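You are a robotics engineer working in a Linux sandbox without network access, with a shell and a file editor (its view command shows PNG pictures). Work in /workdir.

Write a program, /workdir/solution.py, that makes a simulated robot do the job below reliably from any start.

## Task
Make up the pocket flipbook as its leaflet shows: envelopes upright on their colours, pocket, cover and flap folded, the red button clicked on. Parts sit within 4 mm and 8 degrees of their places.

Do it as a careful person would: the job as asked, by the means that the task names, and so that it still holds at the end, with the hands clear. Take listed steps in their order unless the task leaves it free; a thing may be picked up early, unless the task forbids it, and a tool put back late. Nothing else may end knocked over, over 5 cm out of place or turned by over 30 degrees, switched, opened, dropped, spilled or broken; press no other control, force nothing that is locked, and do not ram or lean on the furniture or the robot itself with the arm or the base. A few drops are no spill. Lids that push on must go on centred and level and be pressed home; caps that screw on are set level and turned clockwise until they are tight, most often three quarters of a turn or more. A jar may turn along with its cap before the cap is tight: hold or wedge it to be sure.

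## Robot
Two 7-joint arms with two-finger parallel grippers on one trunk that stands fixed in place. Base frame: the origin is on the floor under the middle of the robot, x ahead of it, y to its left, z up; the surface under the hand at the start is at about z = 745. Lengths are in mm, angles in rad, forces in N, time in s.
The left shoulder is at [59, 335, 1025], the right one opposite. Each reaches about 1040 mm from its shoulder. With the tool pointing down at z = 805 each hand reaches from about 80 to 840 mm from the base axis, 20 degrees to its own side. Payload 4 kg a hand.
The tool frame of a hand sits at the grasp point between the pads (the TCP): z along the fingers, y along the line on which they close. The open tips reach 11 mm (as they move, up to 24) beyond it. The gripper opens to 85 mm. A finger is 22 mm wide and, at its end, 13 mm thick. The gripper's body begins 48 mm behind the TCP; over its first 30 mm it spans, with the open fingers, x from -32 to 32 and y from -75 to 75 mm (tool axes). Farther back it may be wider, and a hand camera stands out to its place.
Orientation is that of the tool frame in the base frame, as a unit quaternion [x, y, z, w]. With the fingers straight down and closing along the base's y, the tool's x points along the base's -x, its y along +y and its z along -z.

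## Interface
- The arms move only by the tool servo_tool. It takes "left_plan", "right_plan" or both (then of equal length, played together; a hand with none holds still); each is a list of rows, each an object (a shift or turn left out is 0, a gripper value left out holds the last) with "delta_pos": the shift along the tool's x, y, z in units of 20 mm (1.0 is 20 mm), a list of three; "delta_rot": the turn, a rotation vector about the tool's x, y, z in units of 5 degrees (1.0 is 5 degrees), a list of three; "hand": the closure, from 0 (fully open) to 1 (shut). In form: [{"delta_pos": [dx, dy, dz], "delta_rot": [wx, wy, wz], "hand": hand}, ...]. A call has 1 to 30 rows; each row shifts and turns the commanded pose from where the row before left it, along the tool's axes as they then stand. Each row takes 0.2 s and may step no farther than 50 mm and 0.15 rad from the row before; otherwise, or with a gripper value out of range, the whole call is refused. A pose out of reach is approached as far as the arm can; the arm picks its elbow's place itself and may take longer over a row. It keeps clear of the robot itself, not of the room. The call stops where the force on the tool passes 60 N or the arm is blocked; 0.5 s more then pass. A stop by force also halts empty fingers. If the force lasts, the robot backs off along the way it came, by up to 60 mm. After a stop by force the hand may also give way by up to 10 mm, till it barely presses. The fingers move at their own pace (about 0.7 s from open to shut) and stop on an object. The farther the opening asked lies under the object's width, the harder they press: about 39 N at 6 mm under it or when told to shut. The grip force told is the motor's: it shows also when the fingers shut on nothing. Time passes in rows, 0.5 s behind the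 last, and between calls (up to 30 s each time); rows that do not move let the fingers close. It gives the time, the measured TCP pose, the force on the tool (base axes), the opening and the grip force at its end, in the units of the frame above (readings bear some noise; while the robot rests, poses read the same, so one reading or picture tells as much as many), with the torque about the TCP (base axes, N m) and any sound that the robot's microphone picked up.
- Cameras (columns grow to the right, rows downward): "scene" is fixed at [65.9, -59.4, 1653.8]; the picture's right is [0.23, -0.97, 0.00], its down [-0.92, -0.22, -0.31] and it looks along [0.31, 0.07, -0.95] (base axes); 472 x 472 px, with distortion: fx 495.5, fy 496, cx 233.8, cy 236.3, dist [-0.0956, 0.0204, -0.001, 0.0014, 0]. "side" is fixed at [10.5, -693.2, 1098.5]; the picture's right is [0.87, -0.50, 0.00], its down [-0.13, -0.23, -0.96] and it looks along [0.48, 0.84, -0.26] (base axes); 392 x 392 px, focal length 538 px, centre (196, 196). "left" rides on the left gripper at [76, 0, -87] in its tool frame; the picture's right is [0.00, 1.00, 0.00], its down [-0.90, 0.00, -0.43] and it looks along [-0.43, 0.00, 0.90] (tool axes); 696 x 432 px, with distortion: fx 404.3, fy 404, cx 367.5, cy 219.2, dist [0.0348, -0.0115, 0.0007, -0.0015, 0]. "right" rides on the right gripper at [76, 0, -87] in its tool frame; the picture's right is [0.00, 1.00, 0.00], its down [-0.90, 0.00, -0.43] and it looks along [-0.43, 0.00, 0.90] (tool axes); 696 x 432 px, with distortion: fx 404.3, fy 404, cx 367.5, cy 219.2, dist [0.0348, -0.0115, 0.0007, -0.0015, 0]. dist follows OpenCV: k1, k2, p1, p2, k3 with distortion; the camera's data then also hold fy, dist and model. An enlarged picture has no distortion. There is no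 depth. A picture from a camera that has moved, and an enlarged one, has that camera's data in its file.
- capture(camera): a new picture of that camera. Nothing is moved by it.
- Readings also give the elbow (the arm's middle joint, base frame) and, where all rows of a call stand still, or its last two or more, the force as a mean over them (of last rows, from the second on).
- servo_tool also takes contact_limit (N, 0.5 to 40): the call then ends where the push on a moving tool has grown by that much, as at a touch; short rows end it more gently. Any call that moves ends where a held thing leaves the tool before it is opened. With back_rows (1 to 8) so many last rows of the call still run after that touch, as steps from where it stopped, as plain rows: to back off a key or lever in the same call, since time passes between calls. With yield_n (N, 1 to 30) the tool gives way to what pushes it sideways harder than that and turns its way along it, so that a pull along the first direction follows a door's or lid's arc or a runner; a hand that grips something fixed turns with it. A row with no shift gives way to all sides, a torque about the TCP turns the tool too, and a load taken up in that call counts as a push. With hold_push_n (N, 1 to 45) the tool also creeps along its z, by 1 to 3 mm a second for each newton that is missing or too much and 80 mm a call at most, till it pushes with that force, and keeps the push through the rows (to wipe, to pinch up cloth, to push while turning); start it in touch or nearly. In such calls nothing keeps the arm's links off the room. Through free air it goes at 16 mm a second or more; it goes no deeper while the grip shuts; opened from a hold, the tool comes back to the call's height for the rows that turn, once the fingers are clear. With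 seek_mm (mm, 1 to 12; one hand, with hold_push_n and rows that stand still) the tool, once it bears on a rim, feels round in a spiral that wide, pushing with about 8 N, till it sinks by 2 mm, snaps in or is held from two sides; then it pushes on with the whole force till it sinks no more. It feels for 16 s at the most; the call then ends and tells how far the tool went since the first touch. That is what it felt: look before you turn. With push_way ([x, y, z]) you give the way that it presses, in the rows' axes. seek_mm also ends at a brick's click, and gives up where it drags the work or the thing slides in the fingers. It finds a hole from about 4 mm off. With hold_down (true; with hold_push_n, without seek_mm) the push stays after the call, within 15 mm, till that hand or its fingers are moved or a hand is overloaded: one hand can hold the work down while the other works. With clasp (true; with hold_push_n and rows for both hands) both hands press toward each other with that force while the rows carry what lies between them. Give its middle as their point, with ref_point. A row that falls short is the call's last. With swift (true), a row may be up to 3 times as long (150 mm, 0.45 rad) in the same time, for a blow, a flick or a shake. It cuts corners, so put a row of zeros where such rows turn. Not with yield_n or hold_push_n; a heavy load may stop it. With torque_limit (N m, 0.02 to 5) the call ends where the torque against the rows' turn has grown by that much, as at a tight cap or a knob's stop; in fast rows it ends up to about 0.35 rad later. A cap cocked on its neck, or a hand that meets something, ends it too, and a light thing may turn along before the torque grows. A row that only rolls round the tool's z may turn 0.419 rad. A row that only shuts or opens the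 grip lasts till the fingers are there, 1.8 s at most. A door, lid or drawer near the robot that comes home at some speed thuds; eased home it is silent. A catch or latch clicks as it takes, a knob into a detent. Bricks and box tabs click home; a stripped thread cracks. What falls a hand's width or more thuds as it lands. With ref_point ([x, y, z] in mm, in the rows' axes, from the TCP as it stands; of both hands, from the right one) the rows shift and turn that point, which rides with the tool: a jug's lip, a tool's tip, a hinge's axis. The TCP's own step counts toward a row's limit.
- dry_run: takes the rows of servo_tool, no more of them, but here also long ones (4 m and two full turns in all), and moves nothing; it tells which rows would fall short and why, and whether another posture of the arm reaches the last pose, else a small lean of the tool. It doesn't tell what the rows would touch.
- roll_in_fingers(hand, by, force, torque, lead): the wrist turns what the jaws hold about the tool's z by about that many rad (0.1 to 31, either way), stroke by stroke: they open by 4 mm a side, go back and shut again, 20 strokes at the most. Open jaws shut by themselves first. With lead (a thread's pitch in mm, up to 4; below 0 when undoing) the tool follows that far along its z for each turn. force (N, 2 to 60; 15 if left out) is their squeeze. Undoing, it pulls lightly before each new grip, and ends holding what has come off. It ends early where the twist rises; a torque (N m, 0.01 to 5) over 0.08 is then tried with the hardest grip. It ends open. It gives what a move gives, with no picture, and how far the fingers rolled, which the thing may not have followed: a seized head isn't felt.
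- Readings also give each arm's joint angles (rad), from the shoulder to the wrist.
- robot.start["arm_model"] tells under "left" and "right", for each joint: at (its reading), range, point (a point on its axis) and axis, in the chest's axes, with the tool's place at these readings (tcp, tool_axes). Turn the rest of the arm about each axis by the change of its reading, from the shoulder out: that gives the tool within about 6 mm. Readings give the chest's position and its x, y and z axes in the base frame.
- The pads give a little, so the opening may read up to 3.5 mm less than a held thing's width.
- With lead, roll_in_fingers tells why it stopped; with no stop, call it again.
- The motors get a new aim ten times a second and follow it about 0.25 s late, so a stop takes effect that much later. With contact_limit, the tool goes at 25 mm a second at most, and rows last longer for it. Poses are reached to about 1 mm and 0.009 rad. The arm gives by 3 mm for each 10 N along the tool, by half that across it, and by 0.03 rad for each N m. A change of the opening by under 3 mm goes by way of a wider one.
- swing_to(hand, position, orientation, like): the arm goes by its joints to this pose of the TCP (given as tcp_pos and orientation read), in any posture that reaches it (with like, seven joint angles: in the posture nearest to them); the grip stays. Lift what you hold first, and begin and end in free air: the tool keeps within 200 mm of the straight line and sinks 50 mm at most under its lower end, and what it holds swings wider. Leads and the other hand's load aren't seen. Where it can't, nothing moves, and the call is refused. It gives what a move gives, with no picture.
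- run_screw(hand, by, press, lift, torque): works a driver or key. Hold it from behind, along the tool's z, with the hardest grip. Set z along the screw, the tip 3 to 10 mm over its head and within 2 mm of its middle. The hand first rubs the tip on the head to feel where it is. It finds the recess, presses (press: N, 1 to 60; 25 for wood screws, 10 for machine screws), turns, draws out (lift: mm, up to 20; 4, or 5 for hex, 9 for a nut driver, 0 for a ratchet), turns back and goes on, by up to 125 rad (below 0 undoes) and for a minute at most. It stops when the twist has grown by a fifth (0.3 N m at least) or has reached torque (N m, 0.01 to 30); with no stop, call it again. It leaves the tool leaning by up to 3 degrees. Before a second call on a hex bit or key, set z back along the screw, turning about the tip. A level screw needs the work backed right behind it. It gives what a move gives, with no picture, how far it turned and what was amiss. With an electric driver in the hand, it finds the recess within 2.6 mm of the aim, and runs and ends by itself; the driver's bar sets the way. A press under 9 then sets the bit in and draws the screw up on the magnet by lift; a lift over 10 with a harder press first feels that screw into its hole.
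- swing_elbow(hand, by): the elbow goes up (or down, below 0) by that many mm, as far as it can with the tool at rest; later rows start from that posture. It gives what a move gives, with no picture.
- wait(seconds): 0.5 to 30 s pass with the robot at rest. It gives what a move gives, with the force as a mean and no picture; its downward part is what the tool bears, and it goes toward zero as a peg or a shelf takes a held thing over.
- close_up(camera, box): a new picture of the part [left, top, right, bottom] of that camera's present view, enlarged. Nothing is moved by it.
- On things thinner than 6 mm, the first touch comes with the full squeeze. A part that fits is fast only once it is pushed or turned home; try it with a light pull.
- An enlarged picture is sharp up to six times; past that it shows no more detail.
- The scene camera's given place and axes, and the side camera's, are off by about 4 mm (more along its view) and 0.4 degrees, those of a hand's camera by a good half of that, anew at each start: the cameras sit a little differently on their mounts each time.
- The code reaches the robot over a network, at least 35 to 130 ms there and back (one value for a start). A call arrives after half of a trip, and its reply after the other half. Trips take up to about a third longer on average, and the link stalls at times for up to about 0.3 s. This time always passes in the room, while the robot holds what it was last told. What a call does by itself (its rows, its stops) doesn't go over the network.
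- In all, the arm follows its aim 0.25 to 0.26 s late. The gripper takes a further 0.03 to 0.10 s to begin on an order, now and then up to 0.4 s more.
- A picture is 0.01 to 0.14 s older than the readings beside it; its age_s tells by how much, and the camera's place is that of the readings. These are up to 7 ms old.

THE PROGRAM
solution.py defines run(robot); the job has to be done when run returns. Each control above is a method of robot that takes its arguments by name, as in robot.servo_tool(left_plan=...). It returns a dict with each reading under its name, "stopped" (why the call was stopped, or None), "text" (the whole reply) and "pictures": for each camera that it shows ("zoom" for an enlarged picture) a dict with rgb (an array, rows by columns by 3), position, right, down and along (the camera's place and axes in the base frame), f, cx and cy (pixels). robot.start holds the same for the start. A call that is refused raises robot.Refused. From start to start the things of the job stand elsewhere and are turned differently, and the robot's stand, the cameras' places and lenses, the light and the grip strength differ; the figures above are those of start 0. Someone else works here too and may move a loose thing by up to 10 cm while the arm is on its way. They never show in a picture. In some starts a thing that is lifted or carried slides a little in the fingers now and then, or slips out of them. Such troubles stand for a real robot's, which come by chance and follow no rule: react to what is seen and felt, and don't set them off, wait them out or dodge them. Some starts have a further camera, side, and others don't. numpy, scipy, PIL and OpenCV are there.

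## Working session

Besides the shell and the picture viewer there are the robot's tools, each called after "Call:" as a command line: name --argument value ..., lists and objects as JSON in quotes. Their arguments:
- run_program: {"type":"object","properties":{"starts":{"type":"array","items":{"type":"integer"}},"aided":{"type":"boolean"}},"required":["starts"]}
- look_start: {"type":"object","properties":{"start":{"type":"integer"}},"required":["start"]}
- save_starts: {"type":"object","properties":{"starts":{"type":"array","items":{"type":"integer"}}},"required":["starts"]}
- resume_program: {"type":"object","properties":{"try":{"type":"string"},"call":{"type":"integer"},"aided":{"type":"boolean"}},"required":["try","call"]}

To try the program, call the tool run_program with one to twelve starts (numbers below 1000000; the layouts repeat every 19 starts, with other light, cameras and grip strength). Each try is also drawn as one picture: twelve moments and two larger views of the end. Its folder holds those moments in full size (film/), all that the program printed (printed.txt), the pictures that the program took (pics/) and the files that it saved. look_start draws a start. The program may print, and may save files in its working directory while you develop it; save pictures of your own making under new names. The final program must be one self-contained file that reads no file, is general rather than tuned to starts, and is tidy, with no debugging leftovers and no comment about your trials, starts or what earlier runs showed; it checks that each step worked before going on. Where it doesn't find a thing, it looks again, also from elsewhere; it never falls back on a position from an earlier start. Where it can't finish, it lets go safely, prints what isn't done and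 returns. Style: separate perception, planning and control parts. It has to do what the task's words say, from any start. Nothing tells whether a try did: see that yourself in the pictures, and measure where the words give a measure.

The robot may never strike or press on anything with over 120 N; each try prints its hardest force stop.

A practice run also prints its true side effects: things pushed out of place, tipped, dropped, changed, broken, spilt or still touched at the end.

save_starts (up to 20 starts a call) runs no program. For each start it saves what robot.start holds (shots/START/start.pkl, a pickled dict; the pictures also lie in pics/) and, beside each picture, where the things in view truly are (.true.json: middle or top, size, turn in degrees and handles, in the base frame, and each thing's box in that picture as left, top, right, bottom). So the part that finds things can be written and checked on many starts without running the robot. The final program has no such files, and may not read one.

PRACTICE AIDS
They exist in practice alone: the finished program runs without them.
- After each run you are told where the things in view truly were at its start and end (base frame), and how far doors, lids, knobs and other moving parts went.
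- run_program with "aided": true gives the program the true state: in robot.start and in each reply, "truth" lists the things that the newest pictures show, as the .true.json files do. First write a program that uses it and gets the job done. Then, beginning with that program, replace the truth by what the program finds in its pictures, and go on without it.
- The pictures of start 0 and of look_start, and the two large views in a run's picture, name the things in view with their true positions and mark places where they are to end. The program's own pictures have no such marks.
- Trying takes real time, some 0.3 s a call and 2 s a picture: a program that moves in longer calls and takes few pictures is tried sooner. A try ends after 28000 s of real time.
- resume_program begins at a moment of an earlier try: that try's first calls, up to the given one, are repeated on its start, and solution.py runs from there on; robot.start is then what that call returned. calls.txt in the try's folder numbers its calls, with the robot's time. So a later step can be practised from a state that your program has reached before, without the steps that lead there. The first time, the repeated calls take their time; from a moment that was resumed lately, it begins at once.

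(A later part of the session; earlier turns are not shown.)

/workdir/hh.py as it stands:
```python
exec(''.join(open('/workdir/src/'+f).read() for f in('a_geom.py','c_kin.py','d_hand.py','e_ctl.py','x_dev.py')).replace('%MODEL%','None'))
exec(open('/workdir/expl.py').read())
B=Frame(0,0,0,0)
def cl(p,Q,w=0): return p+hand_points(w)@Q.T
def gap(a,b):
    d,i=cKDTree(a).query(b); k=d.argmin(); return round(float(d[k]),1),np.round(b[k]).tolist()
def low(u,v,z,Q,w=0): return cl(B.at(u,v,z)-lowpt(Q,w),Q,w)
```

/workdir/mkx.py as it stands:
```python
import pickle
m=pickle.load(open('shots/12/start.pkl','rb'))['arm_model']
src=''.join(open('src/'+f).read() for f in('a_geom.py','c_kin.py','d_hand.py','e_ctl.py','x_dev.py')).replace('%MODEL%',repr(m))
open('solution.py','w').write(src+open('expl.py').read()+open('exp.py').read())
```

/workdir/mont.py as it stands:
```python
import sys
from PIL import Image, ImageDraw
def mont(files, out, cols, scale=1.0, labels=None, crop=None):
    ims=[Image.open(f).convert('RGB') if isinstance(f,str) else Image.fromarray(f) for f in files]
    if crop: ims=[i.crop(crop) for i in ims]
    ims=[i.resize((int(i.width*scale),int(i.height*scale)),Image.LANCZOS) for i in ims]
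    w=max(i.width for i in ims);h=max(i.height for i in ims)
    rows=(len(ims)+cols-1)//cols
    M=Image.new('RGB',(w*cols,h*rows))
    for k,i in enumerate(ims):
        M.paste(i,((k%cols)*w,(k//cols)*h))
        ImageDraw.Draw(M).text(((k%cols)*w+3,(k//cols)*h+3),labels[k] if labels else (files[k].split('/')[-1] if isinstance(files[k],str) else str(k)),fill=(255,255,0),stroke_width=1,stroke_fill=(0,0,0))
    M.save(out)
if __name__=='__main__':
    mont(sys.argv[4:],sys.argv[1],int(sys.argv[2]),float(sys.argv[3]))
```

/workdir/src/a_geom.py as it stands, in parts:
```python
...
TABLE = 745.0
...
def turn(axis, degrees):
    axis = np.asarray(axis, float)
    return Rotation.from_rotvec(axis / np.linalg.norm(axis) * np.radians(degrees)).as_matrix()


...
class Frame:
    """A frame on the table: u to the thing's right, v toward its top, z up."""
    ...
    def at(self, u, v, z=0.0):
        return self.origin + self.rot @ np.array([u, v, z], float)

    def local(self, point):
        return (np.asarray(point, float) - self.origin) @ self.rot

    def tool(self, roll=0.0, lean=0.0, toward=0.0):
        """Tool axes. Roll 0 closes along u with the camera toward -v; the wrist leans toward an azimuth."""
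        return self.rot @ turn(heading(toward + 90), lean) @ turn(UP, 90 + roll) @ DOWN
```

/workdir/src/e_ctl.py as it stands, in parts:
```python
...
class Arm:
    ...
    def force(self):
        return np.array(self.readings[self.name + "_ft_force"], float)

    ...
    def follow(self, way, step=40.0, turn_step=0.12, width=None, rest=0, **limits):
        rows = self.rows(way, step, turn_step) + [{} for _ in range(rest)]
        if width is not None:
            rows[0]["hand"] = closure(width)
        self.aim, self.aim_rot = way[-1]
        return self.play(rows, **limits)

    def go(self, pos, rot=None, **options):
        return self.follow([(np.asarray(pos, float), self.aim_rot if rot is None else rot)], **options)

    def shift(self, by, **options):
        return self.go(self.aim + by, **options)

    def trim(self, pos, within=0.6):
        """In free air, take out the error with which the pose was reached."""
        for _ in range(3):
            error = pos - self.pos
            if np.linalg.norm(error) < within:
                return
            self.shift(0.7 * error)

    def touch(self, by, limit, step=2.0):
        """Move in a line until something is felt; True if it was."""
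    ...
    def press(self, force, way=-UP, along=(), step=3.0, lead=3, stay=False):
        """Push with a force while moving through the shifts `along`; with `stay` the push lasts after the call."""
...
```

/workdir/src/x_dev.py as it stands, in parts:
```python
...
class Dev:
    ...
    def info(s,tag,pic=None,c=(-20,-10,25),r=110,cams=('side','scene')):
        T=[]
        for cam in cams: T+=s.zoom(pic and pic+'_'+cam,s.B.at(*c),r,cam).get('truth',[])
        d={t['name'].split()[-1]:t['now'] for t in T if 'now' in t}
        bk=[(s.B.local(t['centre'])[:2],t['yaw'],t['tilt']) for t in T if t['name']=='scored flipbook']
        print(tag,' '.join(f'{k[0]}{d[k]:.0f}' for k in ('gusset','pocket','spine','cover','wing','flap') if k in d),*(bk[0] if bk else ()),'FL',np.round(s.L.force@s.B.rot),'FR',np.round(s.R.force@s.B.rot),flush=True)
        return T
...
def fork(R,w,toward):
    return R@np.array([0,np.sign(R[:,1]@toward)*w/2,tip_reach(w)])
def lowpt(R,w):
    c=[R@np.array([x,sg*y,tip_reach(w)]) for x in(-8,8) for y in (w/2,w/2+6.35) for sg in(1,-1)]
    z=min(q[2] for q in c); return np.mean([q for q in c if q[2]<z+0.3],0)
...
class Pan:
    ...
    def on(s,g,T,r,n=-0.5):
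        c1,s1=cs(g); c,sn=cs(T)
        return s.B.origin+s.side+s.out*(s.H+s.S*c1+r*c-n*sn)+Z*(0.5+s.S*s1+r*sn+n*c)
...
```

View /workdir/start0/pics/000_scene.png

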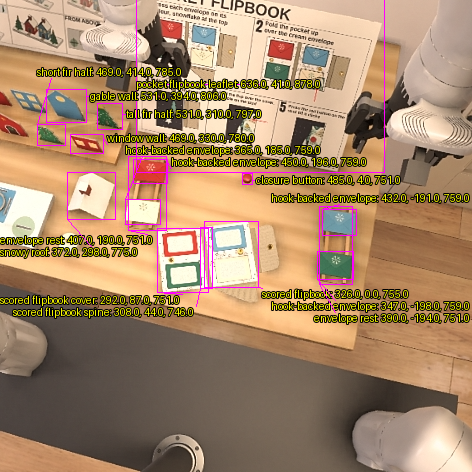

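```bash
cd /workdir; python3 mont.py view/a.png 3 0.8 runs/036_start12/touch_side.png runs/036_start12/drag0_side.png runs/036_start12/released_side.png runs/036_start12/touch_scene.png runs/036_start12/drag0_scene.png runs/036_start12/released_scene.png; cat runs/014_start12/solution.py | sed -n '/^def run/,$p' | head -60
```

```text
def run(robot):
    B=Frame(481,-29,-108.8); d=Dev(robot,B); L,R=d.L,d.R
    for name,a,c,yaw,(u,v) in [('blue',R,[514,-235],-75,(0,31)),('green',R,[431,-257],-75,(-93.2,-31)),('red',L,[483,156],-87,(-93.2,31)),('cream',L,[397,151],-87,(0,-31))]:
        E=Frame(*c,yaw); Q=E.tool(); r=tip_reach(62)
        d.swing(a,[(E.at(0,0,120),Q),(E.at(0,0,30),Q),(B.at(u,v,30),B.tool())],74)
        a.settle(E.at(0,0,11.8+r),Q,step=25)
        a.grip(58); print(name,a.width,a.squeeze)
        a.shift(40*Z,step=20)
        a.settle(B.at(u,v,45),B.tool())
        a.go(B.at(u,v,8+r),step=10)
        a.go(B.at(u,v,-3+r),step=2,contact_limit=2)
        a.grip(69); a.shift(30*Z,step=20); a.grip(0)
        a.go(B.at(u,v,12+24),step=10)
        a.go(B.at(u,v,24),step=2,contact_limit=3)
        a.shift(-4.5*Z,step=1,rest=4); print(a.force); d.extra()
        a.shift(50*Z,step=20)
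        if name in('green','cream'): d.park(a)
    T=d.info('env','env')
    print([(B.local(t['centre']),t['yaw'],t['tilt']) for t in T if 'hook' in t['name']][:4])
    Q=B.tool(-90,25,180); d.hold(L,-22,8,4,Q,44)
    d.info('held','held')
    w=46; Q=B.tool(90,25,-90); off=fork(Q,w,-B.v)
    d.swing(R,[(B.at(29,-106,100)-off,Q),(B.at(29,-106,4)-off,Q),(B.at(29,-40,4)-off,Q)],w)
    R.settle(B.at(29,-106,12)-off,Q,step=20)
    R.go(B.at(29,-106,4)-off,step=4); R.go(B.at(29,-95,4)-off,step=4)
    for lo,hi in((10,60),(60,100),(100,130)):
        R.follow([(B.at(29,-64.7-r*cs(t)[0],1+r*cs(t)[1])-off,Q) for t in np.arange(lo,hi+1,10) for r in [np.interp(t,[10,130],[30,24])]],step=5,rest=3)
        d.info(f'arc{hi}',f'arc{hi}')
```

View /workdir/view/a.png

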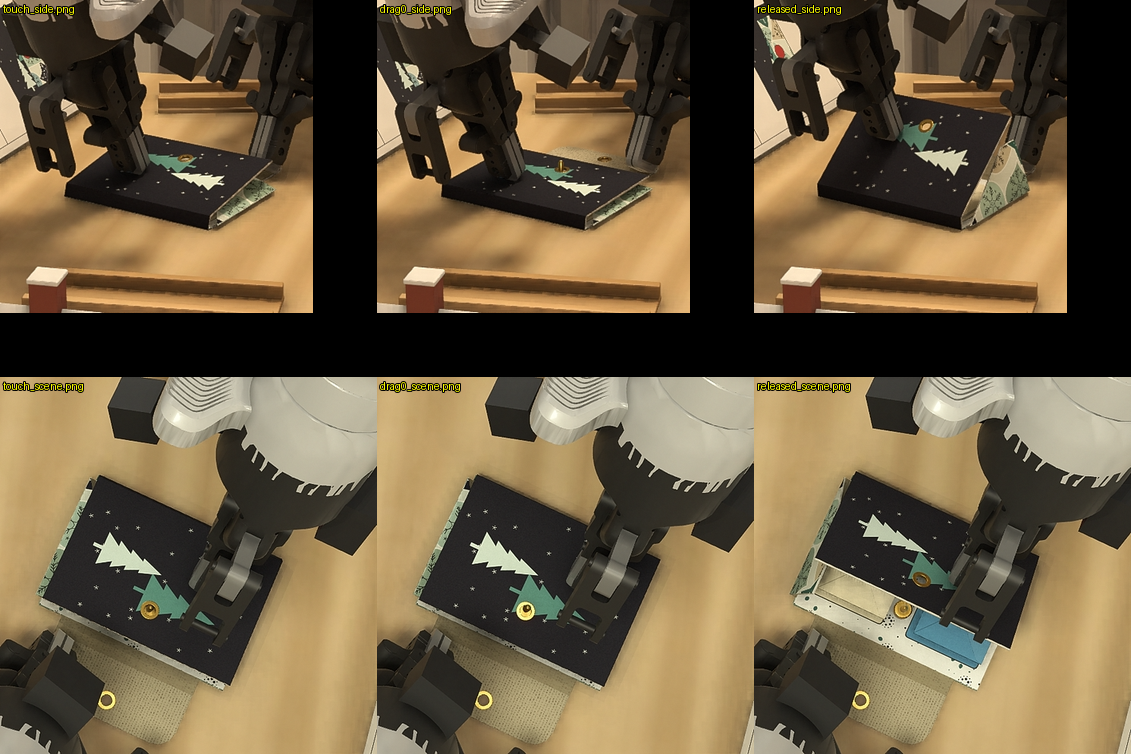

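```bash
cd /workdir; cat > t4.py <<'E'
exec(open('hh.py').read())
import itertools
res=[]
btn={}
for roll in range(0,360,30):
    for lean in (-25,0,25):
        Q=B.tool(roll)@turn([0,1,0],lean)
        btn[roll,lean]=cl(B.at(20,0,11+4)-Q[:,2]*20,Q,18)
btn={k:cKDTree(v) for k,v in btn.items() if np.sort(v[:,2])[0]>5}
for roll,lean,az in itertools.product(range(-90,91,30),(25,35,45,55),(0,-30,-60,-90)):
    Q=B.tool(roll,lean,az); c=low(30,-35,11.5,Q)
    far=np.linalg.norm(c-B.at(30,-35,11.5),axis=1)>45
    zmin=c[far,2].min()
    if zmin<22: continue
    g=sorted([(round(t.query(c)[0].min()),k) for k,t in btn.items()],reverse=True)
    up=[x for x in g if x[1][1]==0][:3]
    print(roll,lean,az,'z',round(zmin),'upright',up,'any',g[:2]) if g[0][0]>12 else None
E
python3 t4.py | head -90
```

```text
-90 45 -30 z 24 upright [(2, (210, 0)), (2, (30, 0)), (1, (330, 0))] any [(13, (210, -25)), (13, (30, 25))]
-30 45 -90 z 24 upright [(7, (180, 0)), (2, (0, 0)), (1, (330, 0))] any [(13, (210, -25)), (13, (30, 25))]
60 45 -60 z 24 upright [(7, (210, 0)), (2, (30, 0)), (1, (300, 0))] any [(13, (180, -25)), (13, (0, 25))]
90 45 -30 z 24 upright [(2, (210, 0)), (2, (30, 0)), (1, (330, 0))] any [(13, (210, -25)), (13, (30, 25))]
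```

```bash
cd /workdir; cat > t4.py <<'E'
exec(open('hh.py').read())
import itertools
btn={}
for roll in range(0,360,30):
    for lean in (0,15,30,-15,-30):
        Q=B.tool(roll)@turn([0,1,0],lean)
        btn[roll,lean]=cl(B.at(20,0,11+7)-Q[:,2]*20,Q,18)
btn={k:cKDTree(v) for k,v in btn.items()}
for roll,lean,az in itertools.product(range(-90,181,30),(25,32,40),(0,-30,-60,-90,-120,-150,180)):
    Q=B.tool(roll,lean,az); c=low(28,-40,11.5,Q)
    far=np.linalg.norm(c-B.at(28,-40,11.5),axis=1)>50
    zmin=c[far,2].min()
    if zmin<22: continue
    g=sorted([(round(t.query(c[far])[0].min()),round(t.query(c[~far])[0].min()),k) for k,t in btn.items()],reverse=True)
    up=[x for x in g if x[2][1]==0][:2]; l15=[x for x in g if abs(x[2][1])==15][:2]
    if g[0][0]>22: print(roll,lean,az,'z',round(zmin),'upright',up,'15:',l15,'any',g[:2])
E
python3 t4.py | head -70
```

```text
-90 40 -30 z 30 upright [(2, 0, (90, 0)), (1, 10, (210, 0))] 15: [(15, 4, (240, -15)), (8, 3, (270, -15))] any [(23, 7, (240, -30)), (23, 7, (60, 30))]
-60 40 -120 z 30 upright [(3, 4, (150, 0)), (2, 12, (180, 0))] 15: [(19, 6, (150, -15)), (12, 3, (120, -15))] any [(27, 6, (330, 30)), (27, 6, (150, -30))]
-30 32 -60 z 27 upright [(1, 9, (210, 0)), (1, 9, (180, 0))] 15: [(11, 3, (150, -15)), (6, 9, (180, -15))] any [(28, 9, (180, -30)), (24, 12, (210, -30))]
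-30 32 -90 z 39 upright [(1, 10, (180, 0)), (1, 10, (0, 0))] 15: [(17, 4, (150, -15)), (13, 11, (180, -15))] any [(31, 5, (150, -30)), (28, 10, (180, -30))]
-30 32 -120 z 41 upright [(2, 4, (330, 0)), (2, 4, (150, 0))] 15: [(7, 12, (180, -15)), (7, 5, (150, -15))] any [(31, 6, (150, -30)), (24, 12, (180, -30))]
-30 32 -150 z 39 upright [(1, 5, (330, 0)), (1, 5, (180, 0))] 15: [(3, 2, (120, -15)), (2, 11, (180, -15))] any [(25, 7, (150, -30)), (16, 12, (180, -30))]
-30 40 -90 z 30 upright [(12, 5, (150, 0)), (2, 12, (0, 0))] 15: [(29, 6, (150, -15)), (27, 13, (180, -15))] any [(37, 7, (150, -30)), (35, 13, (180, -30))]
-30 40 -120 z 34 upright [(3, 13, (180, 0)), (3, 1, (300, 0))] 15: [(22, 6, (150, -15)), (20, 14, (180, -15))] any [(36, 8, (150, -30)), (29, 13, (180, -30))]
-30 40 -150 z 30 upright [(3, 5, (150, 0)), (2, 8, (180, 0))] 15: [(10, 6, (150, -15)), (7, 13, (180, -15))] any [(29, 8, (150, -30)), (20, 14, (180, -30))]
0 25 -90 z 44 upright [(2, 6, (210, 0)), (2, 2, (150, 0))] 15: [(4, 11, (180, -15)), (3, 5, (150, -15))] any [(29, 11, (180, -30)), (19, 9, (210, -30))]
0 32 -30 z 27 upright [(2, 8, (30, 0)), (1, 8, (210, 0))] 15: [(16, 10, (180, -15)), (9, 8, (210, -15))] any [(26, 7, (210, -30)), (23, 11, (180, -30))]
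0 32 -60 z 39 upright [(2, 12, (0, 0)), (2, 8, (210, 0))] 15: [(12, 9, (210, -15)), (11, 6, (330, 15))] any [(36, 12, (180, -30)), (27, 9, (210, -30))]
0 32 -90 z 41 upright [(2, 13, (180, 0)), (2, 10, (210, 0))] 15: [(15, 13, (180, -15)), (10, 11, (210, -15))] any [(39, 12, (180, -30)), (23, 10, (210, -30))]
0 32 -120 z 39 upright [(2, 3, (330, 0)), (2, 3, (150, 0))] 15: [(5, 12, (180, -15)), (5, 11, (30, 15))] any [(35, 12, (180, -30)), (21, 6, (150, -30))]
0 40 -60 z 30 upright [(7, 13, (180, 0)), (3, 10, (210, 0))] 15: [(26, 12, (210, -15)), (23, 14, (180, -15))] any [(43, 13, (180, -30)), (34, 11, (210, -30))]
0 40 -90 z 34 upright [(5, 14, (180, 0)), (5, 12, (210, 0))] 15: [(31, 15, (180, -15)), (19, 13, (210, -15))] any [(44, 14, (180, -30)), (34, 14, (0, 30))]
0 40 -120 z 30 upright [(5, 7, (210, 0)), (2, 14, (180, 0))] 15: [(20, 14, (180, -15)), (20, 6, (150, -15))] any [(39, 13, (180, -30)), (28, 7, (150, -30))]
30 25 -60 z 44 upright [(2, 7, (180, 0)), (1, 10, (210, 0))] 15: [(6, 10, (210, -15)), (3, 11, (180, -15))] any [(28, 10, (210, -30)), (20, 11, (180, -30))]
30 32 -30 z 39 upright [(2, 11, (210, 0)), (2, 2, (60, 0))] 15: [(5, 11, (210, -15)), (4, 12, (180, -15))] any [(33, 10, (210, -30)), (20, 12, (180, -30))]
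30 32 -60 z 41 upright [(4, 12, (210, 0)), (3, 2, (240, 0))] 15: [(14, 12, (210, -15)), (9, 13, (180, -15))] any [(38, 11, (210, -30)), (24, 12, (180, -30))]
30 32 -90 z 39 upright [(2, 11, (210, 0)), (2, 1, (240, 0))] 15: [(13, 10, (180, -15)), (11, 4, (240, -15))] any [(35, 10, (210, -30)), (28, 10, (180, -30))]
30 32 -120 z 27 upright [(1, 10, (210, 0)), (1, 10, (30, 0))] 15: [(15, 9, (210, -15)), (14, 9, (180, -15))] any [(27, 9, (210, -30)), (27, 9, (180, -30))]
30 40 -30 z 30 upright [(5, 8, (180, 0)), (3, 3, (240, 0))] 15: [(18, 12, (210, -15)), (16, 4, (240, -15))] any [(37, 12, (210, -30)), (25, 6, (240, -30))]
30 40 -60 z 34 upright [(8, 4, (240, 0)), (6, 13, (210, 0))] 15: [(30, 14, (210, -15)), (21, 14, (180, -15))] any [(43, 13, (210, -30)), (33, 13, (30, 30))]
30 40 -90 z 30 upright [(12, 12, (210, 0)), (3, 12, (180, 0))] 15: [(27, 13, (180, -15)), (24, 12, (210, -15))] any [(43, 12, (210, -30)), (35, 13, (180, -30))]
60 32 -30 z 41 upright [(2, 3, (240, 0)), (2, 3, (60, 0))] 15: [(7, 11, (210, -15)), (6, 3, (240, -15))] any [(28, 5, (240, -30)), (23, 10, (210, -30))]
60 32 -60 z 39 upright [(2, 9, (210, 0)), (2, 1, (240, 0))] 15: [(20, 1, (240, -15)), (13, 9, (210, -15))] any [(27, 9, (210, -30)), (27, 4, (240, -30))]
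60 32 -90 z 27 upright [(2, 1, (240, 0)), (2, 1, (60, 0))] 15: [(7, 2, (240, -15)), (6, 14, (180, -15))] any [(27, 7, (210, -30)), (22, 13, (180, -30))]
60 40 0 z 30 upright [(2, 6, (210, 0)), (2, 1, (90, 0))] 15: [(7, 5, (240, -15)), (4, 3, (270, -15))] any [(26, 6, (240, -30)), (16, 12, (210, -30))]
60 40 -30 z 34 upright [(4, 3, (240, 0)), (3, 3, (60, 0))] 15: [(19, 13, (210, -15)), (19, 3, (240, -15))] any [(33, 5, (240, -30)), (28, 12, (210, -30))]
60 40 -60 z 30 upright [(8, 2, (240, 0)), (6, 10, (210, 0))] 15: [(26, 12, (210, -15)), (26, 3, (240, -15))] any [(34, 11, (210, -30)), (34, 4, (240, -30))]
90 40 -30 z 30 upright [(2, 0, (90, 0)), (1, 10, (210, 0))] 15: [(15, 4, (240, -15)), (8, 3, (270, -15))] any [(23, 7, (240, -30)), (23, 7, (60, 30))]
120 40 -120 z 30 upright [(3, 4, (150, 0)), (2, 12, (180, 0))] 15: [(19, 6, (150, -15)), (12, 3, (120, -15))] any [(27, 6, (330, 30)), (27, 6, (150, -30))]
150 32 -60 z 27 upright [(1, 9, (210, 0)), (1, 9, (180, 0))] 15: [(6, 9, (180, -15)), (5, 12, (210, -15))] any [(28, 9, (180, -30)), (24, 12, (210, -30))]
150 32 -90 z 39 upright [(2, 10, (180, 0)), (1, 10, (0, 0))] 15: [(11, 11, (180, -15)), (8, 4, (150, -15))] any [(28, 10, (180, -30)), (23, 5, (150, -30))]
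150 40 -90 z 30 upright [(9, 5, (150, 0)), (8, 12, (180, 0))] 15: [(26, 6, (150, -15)), (24, 13, (180, -15))] any [(37, 7, (150, -30)), (35, 13, (180, -30))]
150 40 -120 z 37 upright [(3, 1, (120, 0)), (2, 13, (0, 0))] 15: [(4, 2, (120, -15)), (3, 6, (330, 15))] any [(31, 8, (150, -30)), (29, 13, (180, -30))]
180 32 -30 z 27 upright [(1, 8, (210, 0)), (1, 8, (30, 0))] 15: [(11, 8, (210, -15)), (2, 10, (180, -15))] any [(26, 7, (210, -30)), (15, 7, (30, 30))]
180 40 -60 z 30 upright [(4, 13, (180, 0)), (1, 13, (0, 0))] 15: [(13, 14, (180, -15)), (10, 6, (150, -15))] any [(34, 11, (210, -30)), (30, 13, (180, -30))]
180 40 -90 z 37 upright [(2, 14, (180, 0)), (2, 12, (210, 0))] 15: [(7, 15, (180, -15)), (2, 13, (210, -15))] any [(39, 14, (180, -30)), (28, 12, (210, -30))]
180 40 -120 z 30 upright [(2, 14, (180, 0)), (2, 7, (210, 0))] 15: [(4, 13, (210, -15)), (3, 14, (180, -15))] any [(28, 7, (150, -30)), (25, 13, (180, -30))]
```

```bash
cd /workdir
cat > exp.py <<'E'
def run(robot):
    B=Frame(482,-32,-108.3); d=Dev(robot,B); L,R=d.L,d.R; V=(35,-5,15)
    L.aim_rot=B.tool(0,25,180); L.press(12,stay=True); print(B.local(L.pos+lowpt(L.rot,0)))
    R.shift(25*Z+10*B.u,step=4); d.info('free','free',V,70)
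    P=Pan(B,0,43,10.8,36,(0,-22,0))
    w=36; Q=B.tool(0,25,0); off=fork(Q,w,P.out)
    R.go(P.on(0,0,46)+50*Z-off,Q,width=w,turn_step=0.15); 
    R.go(P.on(0,0,46)+12*Z-off,step=15); R.touch(-16*Z,1.5); print(B.local(R.pos+off)); R.shift(0.7*Z)
    z=R.aim[2]+off[2]-TABLE; d.info('down','down',V,70)
    for seg in ([(1,34)],[(4,28),(12,24)],[(30,22),(50,20)],[(70,18)]):
        print(R.follow([(P.on(0,t,r,0)-off,Q) for t,r in seg],step=3,contact_limit=5)); d.info(f'arc {seg[-1]}',f'arc{seg[-1][0]}',V,70)
E
python3 mkx.py
```

```text
(no output)
```

Call:
resume_program --try "036_start12" --call 160 --aided true

```text
start 12: the program ran to its end; ended at 224 s after 24 calls; force stops 0; side effects: folio cover is still touched; folio flap is still touched; picture: runs/037_start12/film.png
truly, at the start (base frame, mm): scored flipbook middle [481.0, -29.0, 755.0], turned -109.0 degrees; hook-backed envelope middle [483.0, 156.0, 759.0], turned -87.0 degrees; hook-backed envelope middle [431.0, -257.0, 759.0], turned -75.0 degrees; hook-backed envelope middle [514.0, -235.0, 759.0], turned -75.0 degrees; hook-backed envelope middle [397.0, 151.0, 759.0], turned -87.0 degrees; closure button middle [338.0, 53.0, 751.0], turned -123.0 degrees; snowy roof middle [472.0, 248.0, 775.0], turned -90.0 degrees; window wall middle [569.0, 280.0, 780.0], turned -90.0 degrees; tall fir half middle [631.0, 260.0, 797.0], turned -90.0 degrees; envelope rest middle [440.0, 153.0, 751.0], turned 3.0 degrees; gable wall middle [631.0, 344.0, 806.0], turned -90.0 degrees; scored flipbook cover middle [511.0, 60.0, 751.0], turned to 6.9 degrees (shut 90.0, open 0.0); short fir half middle [569.0, 364.0, 785.0], turned -90.0 degrees; battery tea light middle [370.0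, 255.0, 763.0], turned -90.0 degrees; scored flipbook spine middle [496.0, 16.0, 746.0], turned to -0.0 degrees (shut 90.0, open 0.0); scored flipbook gusset middle [422.0, -9.0, 746.0], turned to -0.0 degrees (shut 90.0, open 0.0)
truly, at the end (base frame, mm): scored flipbook middle [485.0, -32.0, 754.0], turned -109.0 degrees; hook-backed envelope middle [515.0, -42.0, 752.0], turned 72.0 degrees; hook-backed envelope middle [456.0, -21.0, 752.0], turned 72.0 degrees; hook-backed envelope middle [518.0, -40.0, 748.0], turned -109.0 degrees; hook-backed envelope middle [458.0, -20.0, 748.0], turned -109.0 degrees; closure button middle [338.0, 53.0, 751.0], turned -123.0 degrees; scored flipbook cover middle [485.0, -32.0, 754.0], turned to 80.4 degrees (shut 90.0, open 0.0); scored flipbook closure flap middle [463.0, -99.0, 750.0], turned to 11.6 degrees (shut 90.0, open 0.0); scored flipbook spine middle [499.0, 8.0, 750.0], turned to 99.8 degrees (shut 90.0, open 0.0); scored flipbook wing middle [470.0, -78.0, 746.0], turned to 1.9 degrees (shut 90.0, open 0.0); scored flipbook pocket middle [436.0, -27.0, 750.0], turned to 132.0 degrees (shut 90.0, open 0.0); scored flipbook gusset middle [427.0, -12.0, 747.0], turned to 45.6 degrees (shut 90.0, open 0.0); envelope rest middle [472.0, -246.0, 751.0], turned 15.0 degrees; envelope rest middle [440.0, 153.0, 751.0], turned 3.0 degrees; pocket flipbook leaflet middle [722.0, -27.0, 878.0], turned -99.0 degrees; snowy roof middle [472.0, 248.0, 775.0], turned -90.0 degrees
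truly, parts that move: scored flipbook cover turns from 90 (shut) to 0 (open) degrees: 6.9 at the start, 3.7 to 80.5 on the way, 80.4 at the end; scored flipbook spine turns from 90 (shut) to 0 (open) degrees: -0 at the start, -0.1 to 99.8 on the way, 99.8 at the end; scored flipbook gusset turns from 90 (shut) to 0 (open) degrees: -0 at the start, -0 to 45.6 on the way, 45.6 at the end; scored flipbook wing turns from 90 (shut) to 0 (open) degrees: 0.5 at the start, -2.2 to 1.9 on the way, 1.9 at the end; scored flipbook closure flap turns from 90 (shut) to 0 (open) degrees: 22 at the start, -0.2 to 22 on the way, 11.6 at the end; scored flipbook pocket turns from 90 (shut) to 0 (open) degrees: 20 at the start, 20 to 155.7 on the way, 132 at the end
[-12.   24.1   9.6]
free g45 p132 s100 c80 w1 f7 [0.3 2.2] -108.0 0 FL [ 1. -3. 10.] FR [-1.  1.  1.]
[ 99.5 -21.2   3.8]
down g46 p132 s100 c80 w1 f7 [0.3 2.2] -108.0 0 FL [-1. -1. 11.] FR [-0.  1. -1.]
True
arc (1, 34) g46 p132 s100 c80 w1 f7 [0.3 2.2] -108.0 0 FL [-0. -0. 11.] FR [-1.  0. -0.]
True
arc (12, 24) g46 p132 s100 c80 w1 f7 [0.3 2.2] -108.0 0 FL [ 0. -0. 10.] FR [-0.  0. -0.]
True
arc (50, 20) g46 p132 s100 c80 w1 f9 [-0.9  2.8] -108.0 0 FL [-1.  0. 11.] FR [ 0. -0.  0.]
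True
arc (70, 18) g46 p132 s100 c80 w2 f12 [-0.9  2.8] -109.0 0 FL [-1. -0. 11.] FR [-0.  1. -0.]
```

```bash
cd /workdir
cat > exp.py <<'E'
def run(robot):
    B=Frame(482,-32,-108.3); d=Dev(robot,B); L,R=d.L,d.R; V=(35,-5,15)
    L.aim_rot=B.tool(0,25,180); L.press(12,stay=True); print(B.local(L.pos+lowpt(L.rot,0)))
    R.shift(25*Z+10*B.u,step=4); d.info('free','free',V,70)
    P=Pan(B,0,43,10.8,36,(0,-22,0))
    w=24; Q=B.tool(0,8,0); off=fork(Q,w,P.out); a=R; T0=8
    R.go(P.on(0,0,43)+50*Z-off,Q,width=w,turn_step=0.15)
    e=P.on(0,T0,P.L); s=e+6*P.out; s[2]=TABLE
    a.go(s+8*Z-off,Q,step=20); a.touch(-14*Z,1.5); print('table',B.local(a.pos+off))
    a.press(1.5,-Z,[-(10+0.14*(e[2]-TABLE))*P.out],step=2,lead=0); print('edge',B.local(a.pos+off),a.force@B.rot); d.info('edge','edge',V,70)
    a.press(2.5,-P.out,[P.on(0,t,P.L)-e for t in np.linspace(T0,70,7)[1:]],step=P.L/14,lead=1); p=a.pos+off; print(B.local(p),np.linalg.norm(p-P.on(0,0,0))); d.info('lift','lift',V,70)
    a.shift(8*(P.on(0,70,1)-P.on(0,70,0)),step=4); a.shift(15*Z+25*B.u,step=10); d.info('dropped','dropped',V,70)
E
python3 mkx.py
```

```text
(no output)
```

Call:
resume_program --try "036_start12" --call 160 --aided true

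```text
start 12: the program ran to its end; ended at 225 s after 19 calls; force stops 0; side effects: folio cover is still touched; picture: runs/038_start12/film.png
truly, at the start (base frame, mm): scored flipbook middle [481.0, -29.0, 755.0], turned -109.0 degrees; hook-backed envelope middle [483.0, 156.0, 759.0], turned -87.0 degrees; hook-backed envelope middle [431.0, -257.0, 759.0], turned -75.0 degrees; hook-backed envelope middle [514.0, -235.0, 759.0], turned -75.0 degrees; hook-backed envelope middle [397.0, 151.0, 759.0], turned -87.0 degrees; closure button middle [338.0, 53.0, 751.0], turned -123.0 degrees; snowy roof middle [472.0, 248.0, 775.0], turned -90.0 degrees; window wall middle [569.0, 280.0, 780.0], turned -90.0 degrees; tall fir half middle [631.0, 260.0, 797.0], turned -90.0 degrees; envelope rest middle [440.0, 153.0, 751.0], turned 3.0 degrees; gable wall middle [631.0, 344.0, 806.0], turned -90.0 degrees; scored flipbook cover middle [511.0, 60.0, 751.0], turned to 6.9 degrees (shut 90.0, open 0.0); short fir half middle [569.0, 364.0, 785.0], turned -90.0 degrees; battery tea light middle [370.0, 255.0, 763.0], turned -90.0 degrees; scored flipbook spine middle [496.0, 16.0, 746.0], turned to -0.0 degrees (shut 90.0, open 0.0); scored flipbook gusset middle [422.0, -9.0, 746.0], turned to -0.0 degrees (shut 90.0, open 0.0)
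truly, at the end (base frame, mm): scored flipbook middle [485.0, -32.0, 754.0], turned -109.0 degrees; closure button middle [338.0, 53.0, 751.0], turned -123.0 degrees; scored flipbook cover middle [485.0, -32.0, 754.0], turned to 80.4 degrees (shut 90.0, open 0.0); scored flipbook spine middle [499.0, 8.0, 750.0], turned to 99.8 degrees (shut 90.0, open 0.0); scored flipbook closure flap middle [463.0, -98.0, 753.0], turned to 25.3 degrees (shut 90.0, open 0.0); scored flipbook wing middle [470.0, -78.0, 746.0], turned to 0.5 degrees (shut 90.0, open 0.0); scored flipbook pocket middle [436.0, -27.0, 750.0], turned to 132.0 degrees (shut 90.0, open 0.0); scored flipbook gusset middle [427.0, -12.0, 747.0], turned to 45.6 degrees (shut 90.0, open 0.0); envelope rest middle [472.0, -246.0, 751.0], turned 15.0 degrees; envelope rest middle [440.0, 153.0, 751.0], turned 3.0 degrees; pocket flipbook leaflet middle [722.0, -27.0, 878.0], turned -99.0 degrees; snowy roof middle [472.0, 248.0, 775.0], turned -90.0 degrees; tall fir half middle [631.0, 260.0, 797.0], turned -90.0 degrees; window wall middle [569.0, 280.0, 780.0], turned -90.0 degrees; battery tea light middle [370.0, 255.0, 763.0], turned -90.0 degrees; gable wall middle [631.0, 344.0, 806.0], turned -90.0 degrees
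truly, parts that move: scored flipbook cover turns from 90 (shut) to 0 (open) degrees: 6.9 at the start, 6.9 to 80.5 on the way, 80.4 at the end; scored flipbook spine turns from 90 (shut) to 0 (open) degrees: -0 at the start, -0 to 99.8 on the way, 99.8 at the end; scored flipbook gusset turns from 90 (shut) to 0 (open) degrees: -0 at the start, -0 to 45.6 on the way, 45.6 at the end; scored flipbook closure flap turns from 90 (shut) to 0 (open) degrees: -0.1 at the start, -0.2 to 55.9 on the way, 25.3 at the end; scored flipbook wing turns from 90 (shut) to 0 (open) degrees: 0 at the start, 0 to 11.9 on the way, 0.5 at the end; scored flipbook pocket turns from 90 (shut) to 0 (open) degrees: 132.5 at the start, 132 to 132.5 on the way, 132 at the end
[-12.   24.1   9.6]
free g45 p132 s100 c80 w0 f7 [0.3 2.2] -108.0 0 FL [ 1. -3. 10.] FR [-1.  1.  1.]
table [ 95.3 -20.4   1.4]
edge [ 87.5 -20.1   1.1] [5.8 0.7 4.8]
edge g46 p132 s100 c80 w0 f7 [-0.9  2.8] -108.0 0 FL [ 0. -1. 12.] FR [6. 1. 5.]
[ 65.7 -20.   30. ] 32.31034621429702
lift g46 p132 s100 c80 w12 f56 [-0.9  2.8] -109.0 0 FL [-1.  0. 11.] FR [0. 0. 0.]
dropped g46 p132 s100 c80 w0 f25 [-0.9  2.8] -109.0 0 FL [-1. -0. 12.] FR [ 0. -1. -0.]
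```

```bash
cd /workdir
tail -3 runs/038_start12/calls.txt
cat > exp.py <<'E'
def run(robot):
    B=Frame(482.9,-31.8,-108.6); d=Dev(robot,B); L,R=d.L,d.R; V=(35,-5,15)
    P=Pan(B,0,43,10.8,36,(0,-22,0))
    w=36; Q=B.tool(0,25,0); off=fork(Q,w,P.out)
    R.follow([(B.at(98,-22,30)-off,Q),(B.at(96,-22,10)-off,Q)],step=15,width=w); R.trim(B.at(96,-22,8)-off)
    R.go(B.at(90,-22,5.5)-off,step=4); print(B.local(R.pos+off))
    for seg in ([(0,12,24),(4,30,18)],[(10,48,13)],[(25,68,12)],[(45,88,12)],[(65,108,12)],[(85,125,12)],[(97,138,12)]):
        print(R.follow([(P.on(*s)-off,Q) for s in seg],step=2.5,contact_limit=6),B.local(R.pos+off)); d.info(f'arc {seg[-1]}',f'arc{seg[-1][0]}',V,70)
E
python3 mkx.py
```

```text
177 225.0 s servo_tool
178 225.0 s close_up
179 225.2 s close_up
```

Call:
resume_program --try "038_start12" --call 179 --aided true

```text
start 12: the program ran to its end; ended at 244 s after 28 calls; force stops 0; side effects: folio cover is still touched; folio flap is still touched; picture: runs/039_start12/film.png
truly, at the start (base frame, mm): scored flipbook middle [481.0, -29.0, 755.0], turned -109.0 degrees; hook-backed envelope middle [483.0, 156.0, 759.0], turned -87.0 degrees; hook-backed envelope middle [431.0, -257.0, 759.0], turned -75.0 degrees; hook-backed envelope middle [514.0, -235.0, 759.0], turned -75.0 degrees; hook-backed envelope middle [397.0, 151.0, 759.0], turned -87.0 degrees; closure button middle [338.0, 53.0, 751.0], turned -123.0 degrees; snowy roof middle [472.0, 248.0, 775.0], turned -90.0 degrees; window wall middle [569.0, 280.0, 780.0], turned -90.0 degrees; tall fir half middle [631.0, 260.0, 797.0], turned -90.0 degrees; envelope rest middle [440.0, 153.0, 751.0], turned 3.0 degrees; gable wall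 middle [631.0, 344.0, 806.0], turned -90.0 degrees; scored flipbook cover middle [511.0, 60.0, 751.0], turned to 6.9 degrees (shut 90.0, open 0.0); short fir half middle [569.0, 364.0, 785.0], turned -90.0 degrees; battery tea light middle [370.0, 255.0, 763.0], turned -90.0 degrees; scored flipbook spine middle [496.0, 16.0, 746.0], turned to -0.0 degrees (shut 90.0, open 0.0); scored flipbook gusset middle [422.0, -9.0, 746.0], turned to -0.0 degrees (shut 90.0, open 0.0)
truly, at the end (base frame, mm): scored flipbook middle [485.0, -32.0, 754.0], turned -109.0 degrees; closure button middle [338.0, 53.0, 751.0], turned -123.0 degrees; scored flipbook closure flap middle [475.0, -62.0, 766.0], turned to 74.7 degrees (shut 90.0, open 0.0); scored flipbook cover middle [485.0, -32.0, 754.0], turned to 80.4 degrees (shut 90.0, open 0.0); scored flipbook spine middle [498.0, 8.0, 750.0], turned to 99.8 degrees (shut 90.0, open 0.0); scored flipbook wing middle [470.0, -74.0, 751.0], turned to 72.5 degrees (shut 90.0, open 0.0); scored flipbook pocket middle [436.0, -27.0, 750.0], turned to 131.9 degrees (shut 90.0, open 0.0); scored flipbook gusset middle [426.0, -12.0, 747.0], turned to 45.7 degrees (shut 90.0, open 0.0); envelope rest middle [440.0, 153.0, 751.0], turned 3.0 degrees; envelope rest middle [472.0, -246.0, 751.0], turned 15.0 degrees; pocket flipbook leaflet middle [722.0, -27.0, 878.0], turned -99.0 degrees; snowy roof middle [472.0, 248.0, 775.0], turned -90.0 degrees; tall fir half middle [631.0, 260.0, 797.0], turned -90.0 degrees; window wall middle [569.0, 280.0, 780.0], turned -90.0 degrees; battery tea light middle [370.0, 255.0, 763.0], turned -90.0 degrees; gable wall middle [631.0, 344.0, 806.0], turned -90.0 degrees
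truly, parts that move: scored flipbook cover turns from 90 (shut) to 0 (open) degrees: 6.9 at the start, 6.9 to 80.5 on the way, 80.4 at the end; scored flipbook spine turns from 90 (shut) to 0 (open) degrees: -0 at the start, -0 to 99.8 on the way, 99.8 at the end; scored flipbook gusset turns from 90 (shut) to 0 (open) degrees: -0 at the start, -0 to 45.7 on the way, 45.7 at the end; scored flipbook closure flap turns from 90 (shut) to 0 (open) degrees: -0.1 at the start, -0.2 to 75.4 on the way, 74.7 at the end; scored flipbook wing turns from 90 (shut) to 0 (open) degrees: 0 at the start, 0 to 72.6 on the way, 72.5 at the end; scored flipbook pocket turns from 90 (shut) to 0 (open) degrees: 132.5 at the start, 131.9 to 132.5 on the way, 131.9 at the end
[ 88.8 -21.2   5. ]
True [ 77.  -21.5   3.6]
arc (4, 30, 18) g46 p132 s100 c80 w2 f30 [-0.5  2.1] -109.0 0 FL [-0.  1. 12.] FR [-1.  1.  2.]
False [ 61.9 -22.2  11.6]
arc (10, 48, 13) g46 p132 s100 c80 w10 f49 [-0.5  2.1] -109.0 0 FL [-0. -0. 12.] FR [ 0. -0.  0.]
False [ 58.8 -21.6  15.5]
arc (25, 68, 12) g46 p132 s100 c80 w15 f52 [-0.5  2.1] -109.0 0 FL [-1.  0. 12.] FR [0. 1. 0.]
False [ 51.6 -21.3  20. ]
arc (45, 88, 12) g46 p132 s100 c80 w33 f56 [-0.5  2.1] -109.0 0 FL [-2. -0. 12.] FR [ 0. -1. -0.]
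False [ 45.8 -21.7  21.6]
arc (65, 108, 12) g46 p132 s100 c80 w46 f61 [-0.5  2.1] -109.0 0 FL [-1.  0. 12.] FR [ 1. -0.  0.]
False [ 39.5 -22.   21.8]
arc (85, 125, 12) g46 p132 s100 c80 w64 f61 [-0.5  2.1] -109.0 0 FL [-1. -0. 12.] FR [ 1. -0.  1.]
False [ 34.  -22.2  18.9]
arc (97, 138, 12) g46 p132 s100 c80 w72 f75 [-0.5  2.1] -109.0 0 FL [-1.  1. 12.] FR [-0.  0.  1.]
```

```bash
cd /workdir; R=runs/039_start12; python3 mont.py view/a.png 3 0.9 $R/arc25_side.png $R/arc65_side.png $R/arc97_side.png $R/arc25_scene.png $R/arc65_scene.png $R/arc97_scene.png; tail -8 $R/calls.txt
```

```text
200 240.3 s close_up
201 240.6 s close_up
202 242.0 s servo_tool
203 242.1 s close_up
204 242.4 s close_up
205 243.6 s servo_tool
206 243.7 s close_up
207 243.9 s close_up
```

View /workdir/view/a.png

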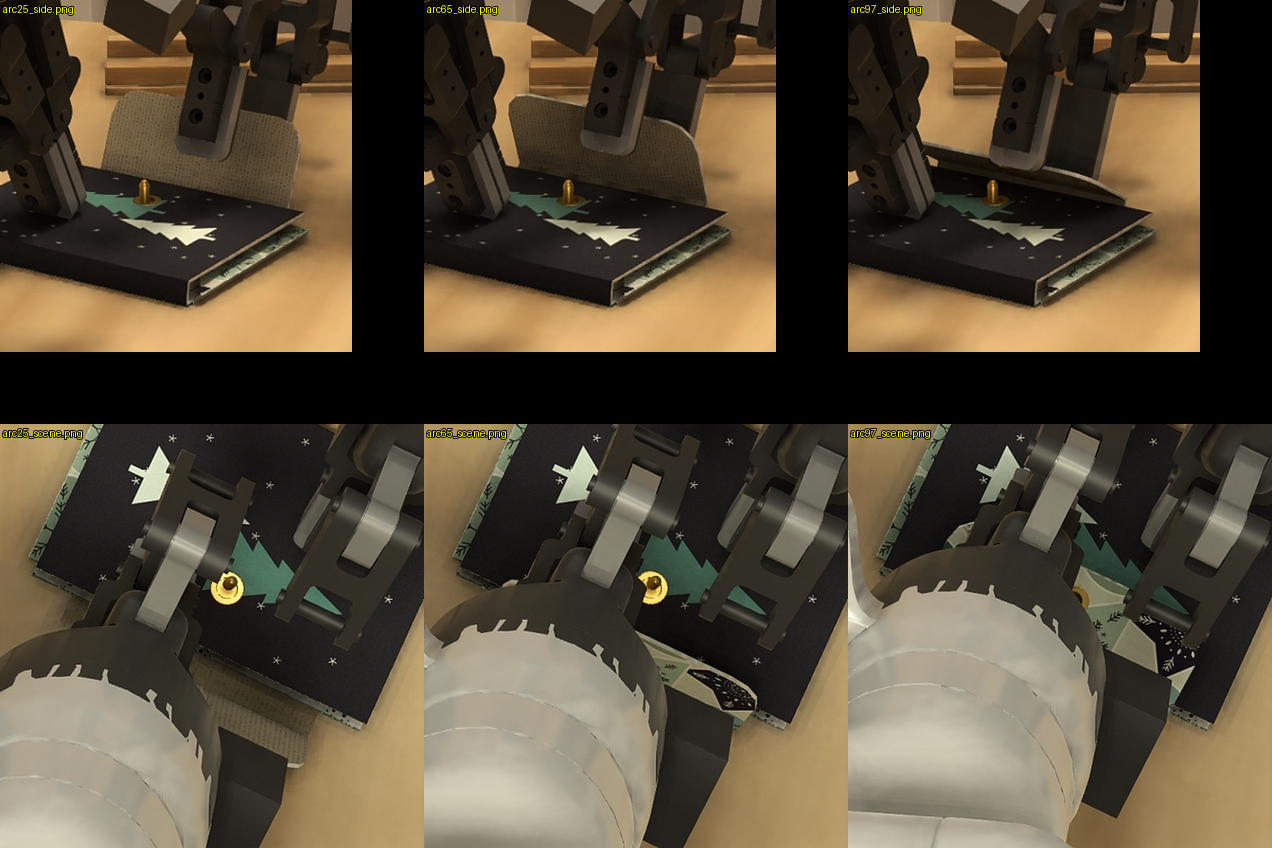

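```bash
cd /workdir
cat > exp.py <<'E'
def run(robot):
    B=Frame(482.9,-31.8,-108.6); d=Dev(robot,B); L,R=d.L,d.R; V=(25,-5,15)
    P=Pan(B,0,43,10.8,36,(0,-22,0))
    w=36; Q=B.tool(0,25,0); off=fork(Q,w,P.out)
    for seg in ([(80,136,14.5)],[(90,147,14.5)],[(94,158,14.5)],[(92,166,14.5)],[(90,174,14.5)],[(90,182,14.5)]):
        print(R.follow([(P.on(*s)-off,Q) for s in seg],step=2.5,contact_limit=6),B.local(R.pos+off)); d.info(f'arc {seg[-1]}',f'arc{seg[-1][1]}',V,50)
    R.press(5); print(B.local(R.pos+off)); d.info('pressed','pressed',V,50)
    R.shift(25*Z,step=2); d.info('Rup','Rup',V,50)
    L.shift(25*Z,step=2); d.info('Lup','Lup',V,50)
    robot.wait(seconds=20); d.info('later','later',V,50)
E
python3 mkx.py
```

```text
(no output)
```

Call:
resume_program --try "039_start12" --call 204 --aided true

```text
start 12: the program ran to its end; ended at 282 s after 32 calls; force stops 0; side effects: folio flap is still touched; picture: runs/040_start12/film.png
truly, at the start (base frame, mm): scored flipbook middle [481.0, -29.0, 755.0], turned -109.0 degrees; hook-backed envelope middle [483.0, 156.0, 759.0], turned -87.0 degrees; hook-backed envelope middle [431.0, -257.0, 759.0], turned -75.0 degrees; hook-backed envelope middle [514.0, -235.0, 759.0], turned -75.0 degrees; hook-backed envelope middle [397.0, 151.0, 759.0], turned -87.0 degrees; closure button middle [338.0, 53.0, 751.0], turned -123.0 degrees; snowy roof middle [472.0, 248.0, 775.0], turned -90.0 degrees; window wall middle [569.0, 280.0, 780.0], turned -90.0 degrees; tall fir half middle [631.0, 260.0, 797.0], turned -90.0 degrees; envelope rest middle [440.0, 153.0, 751.0], turned 3.0 degrees; gable wall middle [631.0, 344.0, 806.0], turned -90.0 degrees; scored flipbook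 cover middle [511.0, 60.0, 751.0], turned to 6.9 degrees (shut 90.0, open 0.0); short fir half middle [569.0, 364.0, 785.0], turned -90.0 degrees; battery tea light middle [370.0, 255.0, 763.0], turned -90.0 degrees; scored flipbook spine middle [496.0, 16.0, 746.0], turned to -0.0 degrees (shut 90.0, open 0.0); scored flipbook gusset middle [422.0, -9.0, 746.0], turned to -0.0 degrees (shut 90.0, open 0.0)
truly, at the end (base frame, mm): scored flipbook middle [484.0, -30.0, 755.0], turned -109.0 degrees; closure button middle [338.0, 53.0, 751.0], turned -123.0 degrees; scored flipbook cover middle [484.0, -30.0, 760.0], turned to 76.0 degrees (shut 90.0, open 0.0); scored flipbook closure flap middle [471.0, -67.0, 770.0], turned to 62.2 degrees (shut 90.0, open 0.0); scored flipbook spine middle [498.0, 10.0, 750.0], turned to 96.7 degrees (shut 90.0, open 0.0); scored flipbook pocket middle [434.0, -25.0, 752.0], turned to 130.7 degrees (shut 90.0, open 0.0); scored flipbook wing middle [469.0, -74.0, 751.0], turned to 61.8 degrees (shut 90.0, open 0.0); scored flipbook gusset middle [425.0, -10.0, 747.0], turned to 33.5 degrees (shut 90.0, open 0.0); envelope rest middle [440.0, 153.0, 751.0], turned 3.0 degrees; pocket flipbook leaflet middle [722.0, -27.0, 878.0], turned -99.0 degrees; envelope rest middle [472.0, -246.0, 751.0], turned 15.0 degrees; snowy roof middle [472.0, 248.0, 775.0], turned -90.0 degrees; tall fir half middle [631.0, 260.0, 797.0], turned -90.0 degrees; window wall middle [569.0, 280.0, 780.0], turned -90.0 degrees; battery tea light middle [370.0, 255.0, 763.0], turned -90.0 degrees; gable wall middle [631.0, 344.0, 806.0], turned -90.0 degrees
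truly, parts that move: scored flipbook cover turns from 90 (shut) to 0 (open) degrees: 6.9 at the start, 6.9 to 80.5 on the way, 76 at the end; scored flipbook spine turns from 90 (shut) to 0 (open) degrees: -0 at the start, -0 to 99.8 on the way, 96.7 at the end; scored flipbook gusset turns from 90 (shut) to 0 (open) degrees: -0 at the start, -0 to 45.8 on the way, 33.5 at the end; scored flipbook closure flap turns from 90 (shut) to 0 (open) degrees: 25.3 at the start, 25.3 to 95.2 on the way, 62.2 at the end; scored flipbook wing turns from 90 (shut) to 0 (open) degrees: 0.5 at the start, 0.5 to 91 on the way, 61.8 at the end; scored flipbook pocket turns from 90 (shut) to 0 (open) degrees: 132 at the start, 130.7 to 132 on the way, 130.7 at the end
False [ 34.5 -22.2  20.4]
arc (80, 136, 14.5) g46 p132 s100 c80 w70 f73 [-0.5  2.1] -109.0 0 FL [-1.  0. 12.] FR [0. 1. 1.]
False [ 31.1 -21.7  19. ]
arc (90, 147, 14.5) g46 p132 s100 c80 w81 f72 [-0.5  2.1] -109.0 0 FL [-1.  0. 12.] FR [0. 0. 1.]
False [ 29.  -22.5  16.4]
arc (94, 158, 14.5) g46 p132 s100 c80 w85 f92 [-0.5  2.1] -109.0 0 FL [-1. -1. 12.] FR [-1.  0.  2.]
False [ 29.1 -22.9  15.4]
arc (92, 166, 14.5) g46 p132 s100 c80 w86 f95 [-0.5  2.1] -109.0 0 FL [-1. -0. 12.] FR [-0. -0.  4.]
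False [ 28.9 -22.7  15.1]
arc (90, 174, 14.5) g46 p132 s100 c80 w88 f94 [-0.5  2.1] -109.0 0 FL [-1.  0. 11.] FR [ 1. -0.  7.]
True [ 28.5 -22.5  15.4]
arc (90, 182, 14.5) g46 p132 s100 c80 w90 f91 [-0.5  2.1] -109.0 0 FL [-1. -0. 13.] FR [ 1. -0.  5.]
[ 28.  -22.5  15.3]
pressed g46 p132 s100 c80 w91 f90 [-0.5  2.1] -109.0 0 FL [-1.  1. 11.] FR [ 1. -1.  5.]
Rup g46 p132 s100 c80 w64 f61 [-0.5  2.1] -109.0 0 FL [ 0. -0. 12.] FR [0. 1. 0.]
Lup g34 p131 s97 c76 w62 f62 [-1.1  0.8] -109.0 0 FL [-1. -1. -0.] FR [-0. -0. -0.]
later g34 p131 s97 c76 w62 f62 [-2.1  0.5] -109.0 0 FL [-1. -1. -0.] FR [-0. -0. -0.]
```

```bash
cd /workdir
cat > exp.py <<'E'
def run(robot):
    B=Frame(482.9,-31.8,-108.6); d=Dev(robot,B); L,R=d.L,d.R; V=(25,-5,15)
    P=Pan(B,0,43,10.8,36,(0,-22,0))
    w=36; Q=B.tool(0,25,0); off=fork(Q,w,P.out)
    for seg in ([(55,140,14.5)],[(45,152,14.5)],[(40,160,14.5)]):
        print(R.follow([(P.on(*s)-off,Q) for s in seg],step=2.5,contact_limit=4),B.local(R.pos+off)); d.info(f'arc {seg[-1]}',f'arc{seg[-1][1]}',V,50)
    for k in range(4):
        R.press(5,along=[-2.6*B.u+(0.9 if k<2 else 0)*Z],step=0.7,lead=1); print(B.local(R.pos+off)); d.info('drag',f'drag{k}',V,50)
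    R.press(5,lead=5); print(B.local(R.pos+off)); d.info('pressed','pressed',V,50)
    R.shift(20*Z,step=2); R.shift(20*Z+30*B.u); d.info('Rup','Rup',V,50)
    L.shift(25*Z,step=2); d.info('Lup','Lup',V,50)
    robot.wait(seconds=20); d.info('later','later',V,50)
E
python3 mkx.py
```

```text
(no output)
```

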